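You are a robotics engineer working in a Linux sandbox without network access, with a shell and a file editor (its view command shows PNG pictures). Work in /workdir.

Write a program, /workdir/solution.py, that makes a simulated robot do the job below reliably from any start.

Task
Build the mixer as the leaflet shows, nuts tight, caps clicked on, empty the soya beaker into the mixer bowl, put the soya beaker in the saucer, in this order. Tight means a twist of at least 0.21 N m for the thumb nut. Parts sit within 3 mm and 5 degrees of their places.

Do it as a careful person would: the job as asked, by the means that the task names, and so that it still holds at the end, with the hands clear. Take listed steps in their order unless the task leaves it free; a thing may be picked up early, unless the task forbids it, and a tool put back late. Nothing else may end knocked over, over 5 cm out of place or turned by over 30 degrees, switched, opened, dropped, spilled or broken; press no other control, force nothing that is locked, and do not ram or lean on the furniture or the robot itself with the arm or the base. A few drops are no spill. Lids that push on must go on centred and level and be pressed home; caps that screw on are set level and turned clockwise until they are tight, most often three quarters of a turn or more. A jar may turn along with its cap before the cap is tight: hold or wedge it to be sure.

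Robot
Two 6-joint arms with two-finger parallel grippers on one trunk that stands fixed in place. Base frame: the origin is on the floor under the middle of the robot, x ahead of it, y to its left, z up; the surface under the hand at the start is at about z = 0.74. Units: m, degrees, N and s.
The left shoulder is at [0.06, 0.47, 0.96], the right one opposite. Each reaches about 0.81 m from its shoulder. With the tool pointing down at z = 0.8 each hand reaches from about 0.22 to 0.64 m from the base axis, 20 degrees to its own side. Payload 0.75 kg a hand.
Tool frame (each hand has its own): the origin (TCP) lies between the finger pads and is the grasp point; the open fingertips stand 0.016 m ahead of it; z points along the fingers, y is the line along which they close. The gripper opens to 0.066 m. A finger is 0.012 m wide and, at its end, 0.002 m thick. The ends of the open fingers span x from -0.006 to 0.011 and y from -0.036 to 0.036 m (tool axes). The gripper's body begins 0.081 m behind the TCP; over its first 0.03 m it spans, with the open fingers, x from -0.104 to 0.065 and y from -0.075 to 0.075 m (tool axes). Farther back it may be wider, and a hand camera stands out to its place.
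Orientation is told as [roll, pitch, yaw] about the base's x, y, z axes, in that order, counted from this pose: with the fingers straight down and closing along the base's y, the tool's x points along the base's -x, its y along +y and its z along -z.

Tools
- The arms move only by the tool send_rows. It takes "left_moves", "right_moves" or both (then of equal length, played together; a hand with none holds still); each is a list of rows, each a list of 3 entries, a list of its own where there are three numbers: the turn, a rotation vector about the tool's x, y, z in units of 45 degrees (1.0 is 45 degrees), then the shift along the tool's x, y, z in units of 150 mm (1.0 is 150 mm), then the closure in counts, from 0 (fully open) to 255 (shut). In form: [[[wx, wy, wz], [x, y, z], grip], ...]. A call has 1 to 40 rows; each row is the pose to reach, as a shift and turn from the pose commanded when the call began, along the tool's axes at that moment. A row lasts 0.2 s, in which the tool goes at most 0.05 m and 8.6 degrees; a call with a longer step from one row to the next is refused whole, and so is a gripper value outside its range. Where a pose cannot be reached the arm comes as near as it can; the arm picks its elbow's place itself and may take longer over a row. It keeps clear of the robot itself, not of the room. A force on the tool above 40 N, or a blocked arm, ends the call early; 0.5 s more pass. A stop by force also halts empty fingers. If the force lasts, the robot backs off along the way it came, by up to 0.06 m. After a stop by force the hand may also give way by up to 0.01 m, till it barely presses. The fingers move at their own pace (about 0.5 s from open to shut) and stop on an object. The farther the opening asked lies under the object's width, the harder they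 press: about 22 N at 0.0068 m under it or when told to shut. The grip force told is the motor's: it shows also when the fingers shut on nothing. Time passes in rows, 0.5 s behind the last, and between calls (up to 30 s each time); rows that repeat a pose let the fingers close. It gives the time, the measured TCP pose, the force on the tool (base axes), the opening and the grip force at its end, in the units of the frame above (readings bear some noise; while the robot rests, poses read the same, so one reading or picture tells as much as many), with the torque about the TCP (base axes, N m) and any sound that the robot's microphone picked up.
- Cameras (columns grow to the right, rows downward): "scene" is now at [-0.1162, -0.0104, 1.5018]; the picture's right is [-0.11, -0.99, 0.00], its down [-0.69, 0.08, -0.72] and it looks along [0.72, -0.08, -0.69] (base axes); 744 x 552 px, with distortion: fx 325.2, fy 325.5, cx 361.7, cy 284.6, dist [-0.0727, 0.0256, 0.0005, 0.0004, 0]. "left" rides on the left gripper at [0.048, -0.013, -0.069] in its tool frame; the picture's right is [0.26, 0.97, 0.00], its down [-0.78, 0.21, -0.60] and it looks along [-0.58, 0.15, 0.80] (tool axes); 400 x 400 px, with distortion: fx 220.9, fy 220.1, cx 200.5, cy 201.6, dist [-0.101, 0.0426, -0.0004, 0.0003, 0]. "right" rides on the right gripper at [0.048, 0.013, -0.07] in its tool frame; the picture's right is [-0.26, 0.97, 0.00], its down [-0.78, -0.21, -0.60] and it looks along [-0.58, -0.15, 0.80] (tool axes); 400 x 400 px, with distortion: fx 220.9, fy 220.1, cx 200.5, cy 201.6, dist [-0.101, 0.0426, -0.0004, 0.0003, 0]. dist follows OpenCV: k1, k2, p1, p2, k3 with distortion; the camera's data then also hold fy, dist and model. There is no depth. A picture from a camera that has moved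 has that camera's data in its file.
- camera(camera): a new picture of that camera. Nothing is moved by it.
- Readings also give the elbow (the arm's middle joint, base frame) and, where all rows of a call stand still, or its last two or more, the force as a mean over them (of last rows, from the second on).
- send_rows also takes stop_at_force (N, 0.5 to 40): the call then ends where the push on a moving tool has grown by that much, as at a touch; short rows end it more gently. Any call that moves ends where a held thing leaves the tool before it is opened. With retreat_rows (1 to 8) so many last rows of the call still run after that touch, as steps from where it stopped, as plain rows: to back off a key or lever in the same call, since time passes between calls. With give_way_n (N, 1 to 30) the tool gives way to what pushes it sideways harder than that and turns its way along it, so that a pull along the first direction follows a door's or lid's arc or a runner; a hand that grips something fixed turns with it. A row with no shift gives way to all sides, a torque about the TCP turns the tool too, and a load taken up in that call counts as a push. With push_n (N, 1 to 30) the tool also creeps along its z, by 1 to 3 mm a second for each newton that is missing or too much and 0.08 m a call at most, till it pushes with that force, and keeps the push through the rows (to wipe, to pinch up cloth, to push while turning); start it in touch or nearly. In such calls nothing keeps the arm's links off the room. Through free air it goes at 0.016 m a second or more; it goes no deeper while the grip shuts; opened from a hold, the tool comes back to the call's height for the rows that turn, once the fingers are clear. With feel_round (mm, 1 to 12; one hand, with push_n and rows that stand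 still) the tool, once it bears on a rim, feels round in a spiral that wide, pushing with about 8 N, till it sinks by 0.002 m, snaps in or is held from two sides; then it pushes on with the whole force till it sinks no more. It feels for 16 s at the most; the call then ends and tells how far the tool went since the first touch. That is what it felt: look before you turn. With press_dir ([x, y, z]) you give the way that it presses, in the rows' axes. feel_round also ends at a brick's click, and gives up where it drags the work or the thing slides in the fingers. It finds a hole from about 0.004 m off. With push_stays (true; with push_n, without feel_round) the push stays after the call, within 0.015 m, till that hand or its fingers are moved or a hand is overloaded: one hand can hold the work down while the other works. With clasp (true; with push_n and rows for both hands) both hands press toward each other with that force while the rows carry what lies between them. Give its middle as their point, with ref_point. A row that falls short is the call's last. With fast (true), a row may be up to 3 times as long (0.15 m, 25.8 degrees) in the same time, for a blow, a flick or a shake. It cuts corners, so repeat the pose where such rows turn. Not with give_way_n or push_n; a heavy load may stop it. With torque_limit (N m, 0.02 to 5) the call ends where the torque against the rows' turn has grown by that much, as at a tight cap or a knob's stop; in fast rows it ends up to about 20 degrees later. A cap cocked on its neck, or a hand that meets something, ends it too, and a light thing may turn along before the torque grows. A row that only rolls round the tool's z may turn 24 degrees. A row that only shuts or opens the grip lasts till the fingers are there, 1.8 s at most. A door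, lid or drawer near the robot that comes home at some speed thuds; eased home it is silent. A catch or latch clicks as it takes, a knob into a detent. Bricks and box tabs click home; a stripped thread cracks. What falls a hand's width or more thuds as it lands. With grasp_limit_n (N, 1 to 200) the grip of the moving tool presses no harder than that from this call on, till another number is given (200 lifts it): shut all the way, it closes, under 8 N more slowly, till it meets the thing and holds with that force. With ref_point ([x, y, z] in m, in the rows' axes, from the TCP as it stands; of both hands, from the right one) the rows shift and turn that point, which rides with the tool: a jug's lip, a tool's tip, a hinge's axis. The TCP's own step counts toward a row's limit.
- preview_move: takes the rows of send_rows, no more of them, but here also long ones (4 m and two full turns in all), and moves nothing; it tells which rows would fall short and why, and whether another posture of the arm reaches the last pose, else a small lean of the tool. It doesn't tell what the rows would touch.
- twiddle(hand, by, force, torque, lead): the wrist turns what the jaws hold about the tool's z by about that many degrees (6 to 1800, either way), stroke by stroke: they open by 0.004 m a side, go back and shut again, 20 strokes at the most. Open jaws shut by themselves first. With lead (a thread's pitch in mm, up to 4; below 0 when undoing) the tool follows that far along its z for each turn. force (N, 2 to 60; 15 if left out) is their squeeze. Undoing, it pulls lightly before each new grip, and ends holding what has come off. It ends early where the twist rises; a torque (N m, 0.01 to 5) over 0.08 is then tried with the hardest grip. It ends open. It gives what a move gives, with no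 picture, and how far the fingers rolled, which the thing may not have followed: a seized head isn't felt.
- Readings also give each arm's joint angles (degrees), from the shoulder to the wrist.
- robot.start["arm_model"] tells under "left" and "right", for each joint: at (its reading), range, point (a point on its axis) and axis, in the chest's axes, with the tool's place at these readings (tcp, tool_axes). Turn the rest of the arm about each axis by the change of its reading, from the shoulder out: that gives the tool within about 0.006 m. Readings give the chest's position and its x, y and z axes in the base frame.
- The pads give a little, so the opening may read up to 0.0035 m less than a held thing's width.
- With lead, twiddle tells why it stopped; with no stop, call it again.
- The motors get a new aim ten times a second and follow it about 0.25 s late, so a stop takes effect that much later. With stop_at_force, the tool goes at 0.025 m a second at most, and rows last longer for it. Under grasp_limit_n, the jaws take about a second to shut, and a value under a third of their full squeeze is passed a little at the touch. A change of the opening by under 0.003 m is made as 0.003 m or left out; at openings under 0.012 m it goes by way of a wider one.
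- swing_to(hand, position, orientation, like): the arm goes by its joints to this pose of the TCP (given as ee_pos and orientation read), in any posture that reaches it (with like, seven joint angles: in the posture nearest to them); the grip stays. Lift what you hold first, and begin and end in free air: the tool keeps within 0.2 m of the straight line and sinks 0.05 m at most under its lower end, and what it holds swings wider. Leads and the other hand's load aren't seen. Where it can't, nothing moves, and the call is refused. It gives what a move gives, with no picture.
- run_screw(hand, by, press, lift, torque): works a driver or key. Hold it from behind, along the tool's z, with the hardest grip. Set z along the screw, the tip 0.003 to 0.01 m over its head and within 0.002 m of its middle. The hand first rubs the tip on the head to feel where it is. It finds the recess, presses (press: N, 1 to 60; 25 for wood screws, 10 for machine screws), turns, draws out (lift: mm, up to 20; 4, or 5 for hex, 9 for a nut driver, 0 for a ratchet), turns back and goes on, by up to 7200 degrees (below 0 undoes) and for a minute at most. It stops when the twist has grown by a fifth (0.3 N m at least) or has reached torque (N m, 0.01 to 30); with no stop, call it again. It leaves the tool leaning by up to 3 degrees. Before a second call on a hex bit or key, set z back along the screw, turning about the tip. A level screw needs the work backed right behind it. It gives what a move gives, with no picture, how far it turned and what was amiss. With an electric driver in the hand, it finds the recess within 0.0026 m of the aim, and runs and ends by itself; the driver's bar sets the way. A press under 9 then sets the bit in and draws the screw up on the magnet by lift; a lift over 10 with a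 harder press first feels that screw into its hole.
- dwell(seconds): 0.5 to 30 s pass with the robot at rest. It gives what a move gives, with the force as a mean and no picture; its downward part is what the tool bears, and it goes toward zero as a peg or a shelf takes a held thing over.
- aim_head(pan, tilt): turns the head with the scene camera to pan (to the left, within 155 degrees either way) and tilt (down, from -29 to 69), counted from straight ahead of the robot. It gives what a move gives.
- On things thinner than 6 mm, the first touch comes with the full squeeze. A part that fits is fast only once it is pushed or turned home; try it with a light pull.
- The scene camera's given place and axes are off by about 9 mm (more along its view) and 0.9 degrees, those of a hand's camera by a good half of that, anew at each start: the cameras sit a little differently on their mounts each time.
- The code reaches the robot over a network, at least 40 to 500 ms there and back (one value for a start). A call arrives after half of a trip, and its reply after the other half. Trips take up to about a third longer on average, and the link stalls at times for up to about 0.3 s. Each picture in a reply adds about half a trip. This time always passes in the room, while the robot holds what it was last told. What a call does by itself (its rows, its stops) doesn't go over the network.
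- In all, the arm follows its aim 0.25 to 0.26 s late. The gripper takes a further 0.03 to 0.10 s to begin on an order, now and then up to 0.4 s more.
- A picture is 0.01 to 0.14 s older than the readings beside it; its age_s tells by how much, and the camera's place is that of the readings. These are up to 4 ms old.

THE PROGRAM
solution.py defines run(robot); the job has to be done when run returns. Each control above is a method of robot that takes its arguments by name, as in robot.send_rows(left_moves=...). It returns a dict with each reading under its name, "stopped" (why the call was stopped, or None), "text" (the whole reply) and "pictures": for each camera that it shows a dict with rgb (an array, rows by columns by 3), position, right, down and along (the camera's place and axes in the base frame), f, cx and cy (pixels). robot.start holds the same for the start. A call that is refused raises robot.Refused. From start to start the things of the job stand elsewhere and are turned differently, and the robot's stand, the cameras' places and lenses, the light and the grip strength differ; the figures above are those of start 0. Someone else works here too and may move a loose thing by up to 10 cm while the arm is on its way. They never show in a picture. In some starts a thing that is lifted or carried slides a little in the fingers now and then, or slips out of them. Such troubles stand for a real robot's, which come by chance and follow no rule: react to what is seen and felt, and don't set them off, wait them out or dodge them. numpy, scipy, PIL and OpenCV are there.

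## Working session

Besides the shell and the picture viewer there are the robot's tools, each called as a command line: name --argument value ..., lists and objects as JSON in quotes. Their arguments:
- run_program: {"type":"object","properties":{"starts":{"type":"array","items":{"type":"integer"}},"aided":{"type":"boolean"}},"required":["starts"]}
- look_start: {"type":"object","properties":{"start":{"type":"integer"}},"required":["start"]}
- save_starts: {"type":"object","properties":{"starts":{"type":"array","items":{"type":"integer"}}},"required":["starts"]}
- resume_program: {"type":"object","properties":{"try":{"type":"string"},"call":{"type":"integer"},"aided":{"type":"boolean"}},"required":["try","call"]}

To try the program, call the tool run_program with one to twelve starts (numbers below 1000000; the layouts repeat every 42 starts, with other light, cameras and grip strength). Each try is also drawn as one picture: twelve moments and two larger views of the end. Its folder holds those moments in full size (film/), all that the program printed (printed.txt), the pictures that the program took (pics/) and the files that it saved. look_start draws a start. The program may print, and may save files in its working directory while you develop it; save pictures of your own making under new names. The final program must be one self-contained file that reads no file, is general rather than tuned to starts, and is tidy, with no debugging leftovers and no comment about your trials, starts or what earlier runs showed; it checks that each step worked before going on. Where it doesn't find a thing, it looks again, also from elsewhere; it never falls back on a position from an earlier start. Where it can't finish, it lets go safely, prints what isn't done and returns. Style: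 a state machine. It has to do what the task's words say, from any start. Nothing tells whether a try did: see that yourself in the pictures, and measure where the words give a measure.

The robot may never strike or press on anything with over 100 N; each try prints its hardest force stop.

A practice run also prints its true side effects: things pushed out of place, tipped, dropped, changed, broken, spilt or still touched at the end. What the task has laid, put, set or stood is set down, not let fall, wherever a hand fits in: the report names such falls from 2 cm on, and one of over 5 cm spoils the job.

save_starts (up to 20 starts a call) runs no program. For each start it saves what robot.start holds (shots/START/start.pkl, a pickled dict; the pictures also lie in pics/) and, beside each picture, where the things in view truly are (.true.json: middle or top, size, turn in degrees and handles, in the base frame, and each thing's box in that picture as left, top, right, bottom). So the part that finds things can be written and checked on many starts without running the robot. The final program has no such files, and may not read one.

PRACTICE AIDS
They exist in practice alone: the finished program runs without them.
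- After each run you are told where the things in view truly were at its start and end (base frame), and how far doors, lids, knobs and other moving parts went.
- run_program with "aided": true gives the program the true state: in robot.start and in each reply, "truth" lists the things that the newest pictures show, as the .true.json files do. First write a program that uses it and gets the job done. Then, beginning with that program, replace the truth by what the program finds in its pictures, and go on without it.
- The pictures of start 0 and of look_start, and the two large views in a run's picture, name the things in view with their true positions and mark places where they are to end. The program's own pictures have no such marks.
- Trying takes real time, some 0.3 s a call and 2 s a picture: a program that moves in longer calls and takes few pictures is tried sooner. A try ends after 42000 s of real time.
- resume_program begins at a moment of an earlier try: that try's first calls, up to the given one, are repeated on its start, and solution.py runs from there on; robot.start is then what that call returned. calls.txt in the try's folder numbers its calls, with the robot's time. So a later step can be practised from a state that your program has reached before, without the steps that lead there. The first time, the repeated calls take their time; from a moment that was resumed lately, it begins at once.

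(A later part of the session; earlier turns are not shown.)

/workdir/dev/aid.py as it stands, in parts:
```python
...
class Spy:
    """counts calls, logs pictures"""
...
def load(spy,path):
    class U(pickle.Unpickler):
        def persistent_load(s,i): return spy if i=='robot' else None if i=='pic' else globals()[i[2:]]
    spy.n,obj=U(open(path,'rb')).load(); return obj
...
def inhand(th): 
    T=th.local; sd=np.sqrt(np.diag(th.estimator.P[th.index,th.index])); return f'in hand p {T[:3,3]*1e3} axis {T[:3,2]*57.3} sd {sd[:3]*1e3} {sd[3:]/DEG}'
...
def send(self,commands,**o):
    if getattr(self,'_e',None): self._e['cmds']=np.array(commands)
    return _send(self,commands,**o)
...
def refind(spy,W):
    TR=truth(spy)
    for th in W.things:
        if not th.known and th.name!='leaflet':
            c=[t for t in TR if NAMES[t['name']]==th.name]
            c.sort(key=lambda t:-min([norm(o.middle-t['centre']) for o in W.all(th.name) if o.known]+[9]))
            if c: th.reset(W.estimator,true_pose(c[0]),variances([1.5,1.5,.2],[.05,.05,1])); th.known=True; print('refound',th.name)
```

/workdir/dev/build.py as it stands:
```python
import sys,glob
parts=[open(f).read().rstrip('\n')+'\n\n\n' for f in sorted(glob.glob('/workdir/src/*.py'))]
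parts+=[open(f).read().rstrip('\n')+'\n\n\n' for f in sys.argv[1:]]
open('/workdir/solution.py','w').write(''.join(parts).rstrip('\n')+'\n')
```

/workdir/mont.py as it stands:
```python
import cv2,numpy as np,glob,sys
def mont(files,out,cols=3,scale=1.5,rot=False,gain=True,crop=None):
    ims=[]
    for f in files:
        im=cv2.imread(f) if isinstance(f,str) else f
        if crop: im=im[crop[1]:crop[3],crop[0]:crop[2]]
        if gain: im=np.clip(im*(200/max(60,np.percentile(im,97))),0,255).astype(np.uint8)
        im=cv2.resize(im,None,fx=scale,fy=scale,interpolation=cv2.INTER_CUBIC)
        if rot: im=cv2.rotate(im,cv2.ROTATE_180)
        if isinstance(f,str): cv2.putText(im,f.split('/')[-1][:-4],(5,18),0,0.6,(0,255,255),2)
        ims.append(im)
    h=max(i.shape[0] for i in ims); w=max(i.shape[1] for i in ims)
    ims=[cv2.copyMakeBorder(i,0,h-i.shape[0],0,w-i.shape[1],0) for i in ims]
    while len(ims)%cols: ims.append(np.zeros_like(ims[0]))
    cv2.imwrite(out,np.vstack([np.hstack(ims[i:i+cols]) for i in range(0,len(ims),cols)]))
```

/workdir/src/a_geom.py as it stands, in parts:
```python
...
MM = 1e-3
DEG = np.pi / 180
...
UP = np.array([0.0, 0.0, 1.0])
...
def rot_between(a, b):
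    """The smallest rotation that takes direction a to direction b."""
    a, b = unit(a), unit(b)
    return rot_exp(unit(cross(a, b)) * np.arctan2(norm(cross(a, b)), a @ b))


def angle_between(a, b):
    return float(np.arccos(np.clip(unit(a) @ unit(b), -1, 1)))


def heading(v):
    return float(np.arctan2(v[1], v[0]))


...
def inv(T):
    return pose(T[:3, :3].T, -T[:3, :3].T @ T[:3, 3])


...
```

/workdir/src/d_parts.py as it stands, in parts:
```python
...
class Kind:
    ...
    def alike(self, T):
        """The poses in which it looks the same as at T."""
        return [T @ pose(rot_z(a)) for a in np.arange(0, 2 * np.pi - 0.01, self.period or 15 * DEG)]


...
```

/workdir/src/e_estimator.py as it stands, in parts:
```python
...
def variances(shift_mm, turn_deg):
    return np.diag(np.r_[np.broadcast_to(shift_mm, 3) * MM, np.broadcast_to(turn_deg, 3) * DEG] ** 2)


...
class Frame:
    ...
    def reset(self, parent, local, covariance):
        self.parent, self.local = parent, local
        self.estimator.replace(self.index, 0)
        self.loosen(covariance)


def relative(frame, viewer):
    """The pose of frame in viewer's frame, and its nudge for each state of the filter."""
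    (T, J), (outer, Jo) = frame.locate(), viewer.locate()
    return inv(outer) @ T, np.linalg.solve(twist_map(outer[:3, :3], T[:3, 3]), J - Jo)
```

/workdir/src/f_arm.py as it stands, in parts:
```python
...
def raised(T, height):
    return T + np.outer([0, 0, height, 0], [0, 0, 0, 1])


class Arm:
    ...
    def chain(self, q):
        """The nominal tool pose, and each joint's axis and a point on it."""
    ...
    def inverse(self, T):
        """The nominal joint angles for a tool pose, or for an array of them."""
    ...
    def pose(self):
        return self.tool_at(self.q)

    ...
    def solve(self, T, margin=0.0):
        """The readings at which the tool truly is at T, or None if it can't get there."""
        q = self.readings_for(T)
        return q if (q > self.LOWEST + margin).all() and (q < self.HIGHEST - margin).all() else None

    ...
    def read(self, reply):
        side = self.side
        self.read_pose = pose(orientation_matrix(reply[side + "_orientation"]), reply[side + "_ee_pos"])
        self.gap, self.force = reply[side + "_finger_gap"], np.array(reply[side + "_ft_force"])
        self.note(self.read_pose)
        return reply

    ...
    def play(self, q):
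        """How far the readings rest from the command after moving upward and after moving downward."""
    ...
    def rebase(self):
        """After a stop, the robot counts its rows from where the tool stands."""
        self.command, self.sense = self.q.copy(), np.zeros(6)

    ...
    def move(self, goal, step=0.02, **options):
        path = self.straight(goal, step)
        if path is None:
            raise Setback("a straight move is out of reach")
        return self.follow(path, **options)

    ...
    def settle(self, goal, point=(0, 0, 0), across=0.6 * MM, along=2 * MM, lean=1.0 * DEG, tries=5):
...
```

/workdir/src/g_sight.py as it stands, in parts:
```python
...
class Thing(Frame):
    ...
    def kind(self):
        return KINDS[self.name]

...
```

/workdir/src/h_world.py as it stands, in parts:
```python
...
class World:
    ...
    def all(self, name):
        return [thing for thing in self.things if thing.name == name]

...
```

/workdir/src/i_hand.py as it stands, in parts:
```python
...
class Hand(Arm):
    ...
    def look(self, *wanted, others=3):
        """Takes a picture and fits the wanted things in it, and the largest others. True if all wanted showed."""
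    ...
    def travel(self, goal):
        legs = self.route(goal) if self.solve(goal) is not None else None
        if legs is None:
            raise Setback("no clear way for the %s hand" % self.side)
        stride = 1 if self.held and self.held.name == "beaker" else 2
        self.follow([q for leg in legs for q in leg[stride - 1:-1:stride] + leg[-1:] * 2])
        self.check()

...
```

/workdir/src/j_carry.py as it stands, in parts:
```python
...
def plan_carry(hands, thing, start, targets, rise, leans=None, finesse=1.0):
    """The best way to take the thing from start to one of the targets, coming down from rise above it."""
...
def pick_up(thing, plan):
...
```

```bash
cd /workdir && cat > t19.py <<'E'
exec(open('dev/lib.py').read())
np.set_printoptions(precision=2,suppress=True,linewidth=200,formatter={'float':lambda x:f'{x:5.2f}'})
S=pickle.load(open(f'runs/{sys.argv[1]}/servo.pkl','rb'))
for e in S[int(sys.argv[2]):int(sys.argv[3])]:
    print(e['side'][0],(e['held'] or '-')[:3],'C' if e['contact'] else ' ','want',(e['path'][-1]-e['q0'])/DEG,'dcmd',(e['cmds'][-1]-e['c0'])/DEG,'err',(e['q1']-e['path'][-1])/DEG)
print(len(S))
E
python t19.py 021_start7 -28 1000; python t19.py 021_start1 -17 -1
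```

```text
r -   want [-1.17 -2.62 -3.14 -0.52  5.84  0.51] dcmd [-1.21 -4.60 -3.89 -0.78  6.20  0.94] err [ 0.06  0.49 -0.23  0.12  0.39 -0.28]
r -   want [ 5.75 -49.45 31.32 -15.61 17.45 -78.92] dcmd [ 6.15 -48.92 32.22 -15.74 17.44 -79.36] err [ 1.16 -0.79 -0.17 -0.37  0.38  1.33]
r -   want [ 0.48 43.24 -13.35 17.02 -30.40 79.24] dcmd [ 0.41 44.68 -13.32 17.64 -30.84 78.67] err [-0.15  0.95 -1.10  0.03  0.31  0.11]
r -   want [ 0.00  0.00  0.00  0.45  0.89 -0.32] dcmd [-0.44 -0.70 -0.80  0.51  1.64 -0.57] err [-0.06 -0.28  0.48  0.14  0.15 -0.32]
r -   want [ 1.02  1.51  1.46 -0.18 -4.41  0.44] dcmd [ 1.17  2.18  2.39 -0.43 -4.77  0.56] err [ 0.03 -0.40  0.56 -0.19 -0.18 -0.42]
r -   want [ 0.00  0.00  0.00  0.59 -0.26  0.15] dcmd [-0.42 -0.71 -0.77  1.04  0.00 -0.05] err [-0.11 -0.16  0.32  0.51 -0.31  0.09]
r -   want [ 0.82  2.06  0.13 -0.44 -1.94 -0.06] dcmd [ 0.90  2.84  0.90 -0.31 -2.25 -0.41] err [-0.07 -0.38  0.60  0.18 -0.39  0.00]
r -   want [ 0.00  0.00  0.00  0.10 -0.34 -0.28] dcmd [-0.20 -0.94 -0.45  0.48 -0.34 -0.28] err [-0.01  0.01 -0.22  0.34  0.19 -0.01]
r -   want [ 0.49  0.00  0.00 -1.68 -0.11  1.25] dcmd [ 0.68  0.00 -0.22 -1.73  0.07  1.69] err [-0.01  0.04 -0.24  0.10  0.18  0.02]
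r -   want [ 0.00  0.00  0.00 -0.24  0.22  0.09] dcmd [-0.20  0.04 -0.24 -0.24  0.72  0.09] err [-0.01 -0.01 -0.39 -0.31  0.41  0.09]
r pad   want [-0.00 -3.18 -2.05 -0.81  5.03  1.63] dcmd [-0.02 -4.11 -2.97 -1.13  5.60  1.74] err [-0.15  0.91 -0.13  0.25 -0.31 -0.47]
r pad   want [27.73 14.94 -33.43 -3.47 12.23 22.20] dcmd [27.55 16.97 -32.85 -3.02 11.94 21.53] err [-0.03  0.79 -1.49 -0.03  1.13  0.34]
r pad   want [-0.00  0.44  2.64  0.28 -3.42 -1.17] dcmd [-0.38  0.58  2.40  0.32 -3.25 -1.28] err [-0.06 -0.26 -0.24 -0.34  0.15 -0.12]
r pad   want [ 0.00  1.20  0.00  0.76 -0.40 -0.39] dcmd [-0.25  1.15 -0.34  0.87 -0.42 -0.55] err [ 0.00 -0.04  0.22  0.17 -0.31  0.18]
r pad   want [ 0.00  0.00  0.00 -0.15  0.00  0.00] dcmd [ 0.00 -1.07  0.22 -0.36 -0.06  0.40] err [-0.06 -0.01  0.57  0.12 -0.45  0.03]
r pad   want [ 0.00  0.00  0.00  0.00 -0.13 -0.38] dcmd [-0.06 -0.01  0.57  0.31 -0.83 -0.57] err [-0.02 -0.07  0.25  0.04 -0.26  0.31]
r pad   want [ 0.00  0.00  0.00  0.00  0.00 -0.29] dcmd [-0.02 -0.07  0.25  0.04 -0.01  0.02] err [-0.04  0.05  0.13  0.14 -0.13  0.26]
r pad   want [ 0.00  0.00  0.00  0.00  0.00 -0.55] dcmd [-0.04  0.05  0.13  0.14 -0.13 -0.29] err [ 0.01 -0.01  0.05  0.00 -0.03  0.55]
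r pad   want [ 0.00  0.00  0.00  0.28  0.00 -0.63] dcmd [-0.15  0.07 -0.08  0.55  0.09 -0.26] err [-0.05 -0.15  0.30  0.16 -0.37  0.43]
r pad   want [ 0.00  0.00  0.00  0.00  0.16 -0.76] dcmd [-0.05 -0.14  0.30 -0.03  0.03 -0.33] err [ 0.00  0.01  0.44  0.09 -0.48  0.15]
r pad   want [ 0.00  0.00 -1.05 -0.19  1.22  0.00] dcmd [ 0.00  0.00 -1.06 -0.29  0.74  0.37] err [-0.01  0.07  0.83  0.18 -0.51 -0.08]
r pad   want [ 0.00  0.00 -0.98 -0.16  0.63  0.19] dcmd [-0.01  0.07 -0.14  0.02  0.12  0.33] err [ 0.00 -0.06  0.75  0.14 -0.35 -0.11]
r pad   want [ 0.00  0.00 -0.44 -0.11  0.00  0.14] dcmd [ 0.00 -0.06  0.31  0.03 -0.60  0.02] err [ 0.03 -0.03  0.42  0.08 -0.30  0.01]
r pad C want [ 0.42  0.38 -0.43 -0.99 -0.04  0.52] dcmd [ 0.65  1.38 -0.00 -0.91 -0.59  0.53] err [ 0.04 -0.34  0.38  0.09 -0.73  0.30]
r pad C want [-0.04  0.63  0.07 -0.03  0.02 -0.47] dcmd [-0.40  0.28  1.35  0.06 -0.21 -0.61] err [-0.03 -0.44  1.10  0.07 -0.68  0.20]
r pad C want [ 0.03  0.74 -0.67 -0.01 -0.02 -0.38] dcmd [ 0.40  0.30 -0.48  0.26 -1.20 -0.17] err [-0.00 -0.29  0.67  0.23 -0.52 -0.05]
r pad C want [ 0.01  0.54 -0.35 -0.19 -0.03 -0.08] dcmd [-0.20  0.25  0.32 -0.15 -0.55 -0.14] err [-0.03 -0.17 -0.05  0.20  0.09 -0.04]
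r -   want [-0.90 -3.31 -1.38 -0.24  4.77  0.21] dcmd [-1.12 -5.51 -1.43 -0.12  5.15  0.64] err [ 0.03  0.05 -0.08 -0.27  0.22  0.56]
59
r sle C want [ 0.04 -0.34  2.83 -0.73 -2.51  1.95] dcmd [ 0.20  0.30  1.73 -0.76 -1.59  1.46] err [-0.05  0.27 -1.29 -0.02  1.28 -0.22]
r -   want [ 2.20 -6.67  7.13 -1.02  1.03  2.32] dcmd [ 2.26 -6.50  6.55 -1.29  2.20  2.22] err [ 0.13  0.51 -0.52 -0.24  0.73  0.16]
r -   want [-32.72 -44.13 73.81 39.65 -4.93 77.69] dcmd [-33.12 -43.65 73.98 40.37 -4.79 77.65] err [-0.44 -0.90 -0.11  0.43  0.76 -0.55]
r -   want [ 0.23  6.01  3.68 -0.57 -9.28  0.46] dcmd [ 0.70  7.87  3.34 -1.01 -9.24  0.59] err [ 0.17  0.42  0.07 -0.09 -0.45  0.16]
r -   want [ 0.00  0.00  0.00 -0.34  0.58  0.33] dcmd [-0.12 -0.58 -0.79 -0.42  1.20  0.48] err [-0.14 -0.14  0.19  0.16  0.33 -0.58]
r -   want [ 0.00  0.00  0.00  0.00 -0.64  0.38] dcmd [-0.14 -0.14  0.19  0.35 -0.81 -0.20] err [ 0.02 -0.04 -0.01 -0.04  0.07  0.18]
r -   want [-0.16  2.15  1.12  0.41 -3.66 -0.60] dcmd [-0.33  2.91  1.56  0.56 -3.60 -0.86] err [-0.02  0.07 -0.18 -0.23  0.30  0.33]
r sle   want [ 0.00 -5.01 -2.06 -0.02  7.07  0.03] dcmd [-0.04 -6.63 -2.74  0.19  7.31 -0.14] err [-0.15 -0.09  0.11  0.32  0.11 -0.71]
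r sle   want [ 5.13 22.84 -59.82 -0.80 36.41  1.72] dcmd [ 5.26 24.62 -60.15 -0.84 36.43  1.83] err [-0.18  0.50 -0.59 -0.21  0.33  0.46]
r sle   want [ 0.14 -0.63  4.24  0.35 -3.81 -0.53] dcmd [ 0.17 -2.16  4.52  0.64 -4.10 -0.99] err [ 0.00 -0.28  0.56  0.33 -0.33 -0.51]
r sle   want [ 0.00  0.00  1.49 -0.32 -1.46  0.59] dcmd [-0.18  1.34  0.86 -0.71 -1.24  1.03] err [-0.04 -0.42 -0.12 -0.01  0.00  0.27]
r sle   want [ 0.00  0.00  0.79  0.00 -0.70 -0.29] dcmd [-0.04 -0.42  0.68  0.18 -0.70 -0.46] err [ 0.01  0.04 -0.24 -0.06  0.17  0.03]
r sle   want [ 0.00  0.00  0.00  0.14  0.00 -0.22] dcmd [ 0.01  0.04 -0.69  0.27  0.42 -0.19] err [-0.00  0.03 -0.12  0.03  0.20  0.19]
r sle   want [ 0.00  0.00  0.00  0.00  0.36 -0.24] dcmd [ 0.04  0.39 -0.70 -0.16  0.99  0.02] err [-0.04 -0.45  0.25  0.06 -0.20  0.15]
r sle   want [ 0.00  0.67  0.00  0.00 -0.15 -0.16] dcmd [-0.04  1.19  0.25  0.06 -0.85 -0.01] err [-0.06  0.10 -0.22  0.05  0.24  0.10]
r sle C want [ 0.07  0.05  0.93 -0.16 -1.11  0.02] dcmd [ 0.21  0.15  1.16 -0.30 -0.87  0.32] err [ 0.09 -0.10 -0.67 -0.04  0.30  0.20]
92
```

```bash
cd /workdir && cat > t19.py <<'E'
exec(open('dev/lib.py').read())
np.set_printoptions(precision=2,suppress=True,linewidth=200,formatter={'float':lambda x:f'{x:5.2f}'})
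class R: start=pickle.load(open('shots/1/start.pkl','rb'))
A={s:Hand(R,World(),s) for s in('left','right')}
S=pickle.load(open(f'runs/{sys.argv[1]}/servo.pkl','rb')); C={s:a.home for s,a in A.items()}; out=[]
for e in S:
    a=A[e['side']]; T0=C[e['side']]; T1=T0@inv(a.chain(e['c0'])[0])@a.chain(e['cmds'][-1])[0]; C[e['side']]=T1
    c0,c1=a.inverse(T0),a.inverse(T1); lo,hi=a.play(e['q1'])
    out.append(f"{e['side'][0]}{(e['held'] or '-  ')[:3]}{'C' if e['contact'] else ' '} dc{(c1-c0)/DEG} dq{(e['q1']-e['q0'])/DEG} lag-mid{(e['q1']-c1-(lo+hi)/2)/DEG}")
print('\n'.join(out[int(sys.argv[2]):int(sys.argv[3])])); print((hi-lo)/2/DEG)
E
python t19.py 021_start7 -28 1000
```

```text
r-    dc[-1.20 -4.50 -4.04 -0.76  6.26  0.94] dq[-1.11 -2.13 -3.37 -0.40  6.23  0.24] lag-mid[ 0.08  1.33  0.73  0.43 -0.42 -0.67]
r-    dc[ 6.62 -48.76 32.11 -15.76 17.53 -79.02] dq[ 6.91 -50.24 31.14 -15.98 17.83 -77.59] lag-mid[ 0.37  0.18 -0.24  0.08 -0.14  0.76]
r-    dc[ 0.68 44.69 -13.58 17.61 -30.50 78.95] dq[ 0.33 44.20 -14.44 17.04 -30.09 79.36] lag-mid[-0.06 -0.58 -1.07 -0.25  0.33  0.59]
r-    dc[-0.44 -0.70 -0.81  0.51  1.65 -0.57] dq[-0.06 -0.28  0.48  0.58  1.04 -0.64] lag-mid[ 0.09  0.08 -0.13 -0.11 -0.03  0.28]
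r-    dc[ 1.17  2.18  2.41 -0.42 -4.80  0.56] dq[ 1.06  1.12  2.02 -0.38 -4.59  0.02] lag-mid[-0.03 -0.97 -0.52 -0.08  0.17 -0.26]
r-    dc[-0.42 -0.71 -0.77  1.04  0.00 -0.05] dq[-0.11 -0.16  0.32  1.10 -0.57  0.25] lag-mid[ 0.06 -0.20  0.25  0.07 -0.14 -0.17]
r-    dc[ 0.92  2.83  0.91 -0.30 -2.25 -0.42] dq[ 0.74  1.68  0.73 -0.26 -2.33 -0.06] lag-mid[-0.11 -1.35  0.07  0.10 -0.22  0.19]
r-    dc[-0.20 -0.93 -0.46  0.48 -0.34 -0.28] dq[-0.01  0.01 -0.22  0.45 -0.16 -0.29] lag-mid[ 0.08 -0.41  0.31  0.07 -0.04  0.17]
r-    dc[ 0.68  0.00 -0.22 -1.71  0.08  1.66] dq[ 0.49  0.04 -0.24 -1.58  0.07  1.27] lag-mid[-0.11 -0.38  0.30  0.19 -0.05 -0.22]
r-    dc[-0.20  0.04 -0.24 -0.24  0.72  0.09] dq[-0.01 -0.01 -0.39 -0.54  0.63  0.17] lag-mid[ 0.07 -0.43  0.15 -0.12 -0.14 -0.13]
rpad  dc[-0.02 -4.08 -2.99 -1.11  5.59  1.72] dq[-0.15 -2.27 -2.18 -0.56  4.72  1.16] lag-mid[-0.06  1.40  0.87  0.43 -0.84 -0.68]
rpad  dc[27.51 17.41 -33.41 -3.06 12.17 21.46] dq[27.70 15.74 -34.92 -3.50 13.36 22.54] lag-mid[-0.10 -0.23 -0.95  0.06  0.57  0.17]
rpad  dc[-0.39  0.60  2.37  0.33 -3.24 -1.28] dq[-0.06  0.19  2.40 -0.06 -3.28 -1.28] lag-mid[ 0.05 -0.50 -1.16 -0.29  0.70  0.05]
rpad  dc[-0.25  1.15 -0.33  0.88 -0.43 -0.56] dq[ 0.00  1.15  0.22  0.93 -0.71 -0.21] lag-mid[ 0.12 -0.54 -0.50 -0.12  0.40  0.25]
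rpad  dc[ 0.00 -1.07  0.22 -0.37 -0.06  0.41] dq[-0.06 -0.01  0.57 -0.03 -0.45  0.03] lag-mid[ 0.06  0.52 -0.14  0.21  0.01 -0.13]
rpad  dc[-0.06 -0.01  0.57  0.31 -0.83 -0.57] dq[-0.02 -0.07  0.25  0.04 -0.39 -0.07] lag-mid[ 0.09  0.45 -0.46 -0.06  0.44  0.37]
rpad  dc[-0.02 -0.07  0.25  0.04 -0.01  0.02] dq[-0.04  0.05  0.13  0.14 -0.13 -0.03] lag-mid[ 0.07  0.58 -0.57  0.05  0.32  0.32]
rpad  dc[-0.04  0.05  0.13  0.15 -0.13 -0.29] dq[ 0.01 -0.01  0.05  0.00 -0.03 -0.00] lag-mid[ 0.12  0.51 -0.66 -0.10  0.42  0.62]
rpad  dc[-0.15  0.07 -0.07  0.56  0.09 -0.27] dq[-0.05 -0.15  0.30  0.45 -0.37 -0.20] lag-mid[ 0.07  0.38 -0.41 -0.13  0.08  0.50]
rpad  dc[-0.05 -0.14  0.30 -0.02  0.04 -0.33] dq[ 0.00  0.01  0.44  0.09 -0.32 -0.61] lag-mid[ 0.11  0.53 -0.26 -0.01 -0.27  0.22]
rpad  dc[-0.00 -0.01 -1.04 -0.29  0.73  0.37] dq[-0.01  0.07 -0.22 -0.01  0.70 -0.08] lag-mid[ 0.10  0.61  0.56  0.27 -0.30 -0.23]
rpad  dc[-0.01  0.07 -0.14  0.02  0.12  0.33] dq[ 0.00 -0.06 -0.23 -0.02  0.29  0.07] lag-mid[ 0.12  0.47  0.47  0.23 -0.13 -0.49]
rpad  dc[ 0.00 -0.06  0.30  0.03 -0.60  0.02] dq[ 0.03 -0.03 -0.02 -0.03 -0.30  0.14] lag-mid[ 0.14  0.50  0.15  0.17  0.16 -0.37]
rpadC dc[ 0.65  1.39 -0.02 -0.91 -0.58  0.54] dq[ 0.46  0.04 -0.05 -0.90 -0.78  0.82] lag-mid[-0.05 -0.85  0.13  0.18 -0.04 -0.08]
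rpadC dc[-0.40  0.29  1.33  0.07 -0.20 -0.62] dq[-0.07  0.18  1.17  0.03 -0.65 -0.27] lag-mid[ 0.28 -0.96 -0.04  0.15 -0.48  0.26]
rpadC dc[ 0.40  0.30 -0.48  0.25 -1.20 -0.17] dq[ 0.03  0.45 -0.01  0.23 -0.54 -0.43] lag-mid[-0.09 -0.81  0.43  0.12  0.18  0.01]
rpadC dc[-0.20  0.25  0.32 -0.15 -0.55 -0.14] dq[-0.03  0.37 -0.39  0.01  0.05 -0.12] lag-mid[ 0.08 -0.70 -0.28  0.29  0.78  0.02]
r-    dc[-1.13 -5.56 -1.36 -0.13  5.13  0.64] dq[-0.87 -3.26 -1.46 -0.51  4.98  0.77] lag-mid[ 0.35  1.63 -0.39 -0.17  0.43  0.18]
[ 0.20  1.02  0.45  0.19  0.25  0.22]
```

```bash
cd /workdir && grep checkpoint runs/021_start1/printed.txt; cat > dev/x4.py <<'E'
def rel(th,parent,local):
    T,A=relative(th,parent); return f'rel {(T[:3,3]-local[:3,3])*1e3} lean {T[:2,2]/DEG} yaw {heading(T[:,0])/DEG:.1f}'
def txt(r): return r['text'].split('\n')[0][:400]+' | '+str({k:v for k,v in r.items() if not k.startswith(('left_','right_','chest','head')) and k not in('text','t','pictures','truth','stopped')})
def seat_once(spy,W,hands,th,parent,local,entry,tag,off=(0,0),fr=5,push=8,**kw):
    plan=plan_carry(hands,th,th.pose,th.kind.alike(parent.pose@local),entry+.02,**kw)
    h=plan.hand; print(tag,'plan',h.side,round(plan.cost,2),'q1',h.solve(plan.target@plan.grasp)/DEG,'lean',angle_between(plan.grasp[:3,2],-UP)/DEG)
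    pick_up(th,plan); print(' gap',h.gap,inhand(th))
    local=inv(parent.pose)@plan.target
    def goal(z,off=(0,0)):
        S=parent.pose@local
        if not th.kind.period:
            Rt=(plan.target@plan.grasp)[:3,:3]@th.local[:3,:3]; S=pose(rot_between(Rt[:,2],UP)@Rt,S[:3,3])
        S[:2,3]+=off
        return raised(S,z)@inv(th.local)
    h.travel(goal(entry+.02)); h.look(th,parent)
    for off in((.003,0),(0,.003),(-.002,-.002),(0,0)):
        h.move(goal(entry+.01,off)); h.settle(goal(entry+.003,off),th.local[:3,3],across=1*MM,tries=3); print(' look',h.look(th,parent),rel(th,parent,local),inhand(th)[:62])
        t=spy.t; r=h.send([h.command]*2,push_n=push,feel_round=fr,press_dir=list(-h.chain(h.command)[0][2,:3])); print('  FEEL',round(spy.t-t,1),txt(r),'\n   ',rel(th,parent,local),h.force,'lag',(h.q-h.command)/DEG)
        print('   look',h.look(th,parent),rel(th,parent,local),inhand(th)[:62])
        h.rebase(); q=h.q; h.send([h.command]*3); print('   hold',(h.q-q)/DEG,h.force)
        h.move(raised(h.pose,max(0,entry+.012-(inv(parent.pose@local)@th.pose)[2,3]))); print('   up',rel(th,parent,local))
@guarded
def run(robot):
    spy=Spy(robot); W,L,R=load(spy,'/workdir/runs/021_start1/ck_sleeve0.pkl'); refind(spy,W)
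    S=W['stand']; at=lambda x,z:pose(p=[x*MM,0,z*MM])
    s0=W.all('sleeve')[0]; s0.reset(S,at(-125,14),variances(.5,.5))
    seat_once(spy,W,[R],W.all('sleeve')[1],S,at(125,12),.125,'s')
E
python dev/build.py dev/aid.py dev/x4.py
```

```text
## checkpoint init call 29 t 39
## checkpoint bowl call 64 t 82
## checkpoint paddle call 102 t 127
## checkpoint sleeve0 call 142 t 174
## checkpoint sleeve1 call 171 t 208
```

resume_program --try "021_start1" --call 142 --aided true

```text
start 1: the program ran to its end; ended at 287 s after 51 calls; force stops 0; side effects: sm sleeve1 is still touched; picture: runs/022_start1/film.png
truly, at the start (base frame, m): mixer stand middle [0.44, -0.045, 0.808], turned -90.0 degrees; mixer bowl middle [0.573, 0.257, 0.776], turned 89.0 degrees; mixer paddle middle [0.53, -0.303, 0.807], turned 82.0 degrees; mixer bridge middle [0.264, -0.048, 0.745], turned -90.0 degrees; long sleeve middle [0.319, -0.241, 0.795], turned -94.0 degrees; long sleeve middle [0.314, -0.301, 0.795], turned -94.0 degrees; shaft bush middle [0.443, -0.451, 0.75], turned 144.0 degrees; mixer crank middle [0.286, -0.558, 0.757], turned 137.0 degrees; thumb nut middle [0.316, -0.392, 0.755], turned -27.0 degrees; thumb nut middle [0.531, -0.506, 0.747], turned 65.0 degrees; shaft cap middle [0.329, -0.099, 0.748], turned 1.0 degrees; crank cap middle [0.416, -0.391, 0.751], turned 17.0 degrees; soya beaker middle [0.316, 0.16, 0.783], turned 166.0 degrees; saucer top [0.297, 0.333, 0.744], turned 33.0 degrees; saucer middle [0.297, 0.333, 0.746], turned 33.0 degrees; peg board middle [0.285, -0.314, 0.753], turned -94.0 degrees
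truly, at the end (base frame, m): mixer stand middle [0.44, -0.045, 0.808], turned -90.0 degrees; mixer bowl middle [0.441, -0.047, 0.79], turned 41.0 degrees; mixer paddle middle [0.441, -0.047, 0.825], turned 141.0 degrees; mixer bridge middle [0.264, -0.048, 0.745], turned -90.0 degrees; long sleeve middle [0.44, 0.079, 0.801], turned -19.0 degrees; long sleeve middle [0.445, -0.162, 0.938], turned -84.0 degrees; shaft bush middle [0.443, -0.451, 0.75], turned 144.0 degrees; mixer crank middle [0.286, -0.558, 0.757], turned 137.0 degrees; thumb nut middle [0.316, -0.392, 0.755], turned -27.0 degrees; thumb nut middle [0.531, -0.506, 0.747], turned 65.0 degrees; shaft cap middle [0.329, -0.099, 0.748], turned 1.0 degrees; crank cap middle [0.416, -0.391, 0.751], turned 17.0 degrees; soya beaker middle [0.316, 0.16, 0.783], turned 166.0 degrees; saucer top [0.297, 0.333, 0.744], turned 33.0 degrees; peg board middle [0.285, -0.314, 0.753], turned -94.0 degrees; leaflet middle [0.762, -0.081, 0.873], turned -88.0 degrees
e rel [ -6.59   0.85 133.4 ] lean [0.64 1.12] yaw -0.3 in hand p [ 1.85  1.17 74.48] axis [  0.75  -1.11 -57.28] sd [
   !! stopped stopped in row 2 (right hand): it sank and bears again, or is held from two sides; the commanded pose is now the measured one
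  FEEL 19.2 t: 244.5 | {"right joints allow a turn about the tool's z of": [200.0, -140.0], 'the right tool went since the first touch': [-0.0093, 0.0048, -0.0574], 'stopped in row 2 (right hand)': 'it sank and bears again, or is held from two sides; the commanded pose is now the measured one'} 
    rel [-11.87  -8.3   67.32] lean [1.56 0.09] yaw -0.9 [-0.2  1.   2.9] lag [0. 0. 0. 0. 0. 0.]
   look False rel [-13.76  -7.32  67.59] lean [ 1.61 -0.06] yaw -0.9 in hand p [ 1.84  1.17 74.49] axis [  0.76  -1.1  -57.28] sd [
   hold [ 0.   -0.24  0.45  0.06 -0.14 -0.06] [1.1 0.9 0.6]
   up rel [-13.48  -8.56 144.44] lean [ 2.26 -0.57] yaw -0.8
 look False rel [  0.65  -1.08 129.88] lean [-0.24  0.46] yaw -0.4 in hand p [ 1.84  1.17 74.49] axis [  0.76  -1.11 -57.28] sd [
   !! stopped stopped in row 2 (right hand): it sank and bears again, or is held from two sides; the commanded pose is now the measured one
  FEEL 10.4 t: 260.4 | {"right joints allow a turn about the tool's z of": [200.0, -140.0], 'the right tool went since the first touch': [-0.001, -0.0022, -0.0199], 'stopped in row 2 (right hand)': 'it sank and bears again, or is held from two sides; the commanded pose is now the measured one'} 
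    rel [  1.52  -1.46 100.5 ] lean [ 0.95 -0.45] yaw -0.9 [-3.5 -1.6 -0.7] lag [0. 0. 0. 0. 0. 0.]
   look True rel [ -1.78   0.98 102.03] lean [ 1.88 -1.39] yaw -0.9 in hand p [-0.31  0.74 73.4 ] axis [  1.85  -0.5  -57.27] sd [
   hold [-0.03 -0.31  0.56  0.01 -0.21  0.03] [-2.7 -1.8 -1.8]
   up rel [ -0.51   1.61 144.21] lean [ 2.57 -2.16] yaw -0.6
 look True rel [ -1.72   1.   127.49] lean [-0.3   0.56] yaw 0.3 in hand p [-0.11  0.78 73.09] axis [  1.71  -0.56 -57.27] sd [
  FEEL 17.6 t: 284.2 | {"right joints allow a turn about the tool's z of": [200.0, -140.0], 'the right tool went since the first touch': [-0.0038, 0.0104, -0.0075]} 
    rel [-15.01   0.72 112.87] lean [ 1.48 -1.21] yaw 0.0 [-13.   -4.7  10.1] lag [ 1.11  1.33  3.03  0.57 -4.94  1.07]
   look False rel [-16.56   1.85 112.51] lean [ 1.43 -1.21] yaw 0.1 in hand p [-0.11  0.78 73.09] axis [  1.72  -0.56 -57.27] sd [
   hold [-0.04 -0.32  0.55  0.06 -0.23 -0.03] [-10.6  -5.5   9.9]
   up rel [ -8.44   4.29 126.93] lean [ 0.78 -0.74] yaw -0.3
```

```bash
cd /workdir; wc -l src/* dev/*; ls runs | tail -5
```

```text
    111 src/a_geom.py
    175 src/b_shape.py
    231 src/c_picture.py
    166 src/d_parts.py
     86 src/e_estimator.py
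    253 src/f_arm.py
    144 src/g_sight.py
     46 src/h_world.py
    167 src/i_hand.py
     72 src/j_carry.py
     90 dev/aid.py
     26 dev/base0.py
      4 dev/build.py
     60 dev/bundle.py
     29 dev/carm.py
     11 dev/e1.py
     32 dev/e2.py
     31 dev/e3.py
     13 dev/e4.py
     16 dev/e5.py
     13 dev/e6.py
     64 dev/e7.py
     27 dev/fits.py
     18 dev/jarm.py
     45 dev/kin.py
     37 dev/lib.py
     93 dev/models.py
  13533 dev/views.pkl
     16 dev/x1.py
     50 dev/x2.py
     49 dev/x3.py
     27 dev/x4.py
  15735 total
020_start1
020_start8
021_start1
021_start7
022_start1
```

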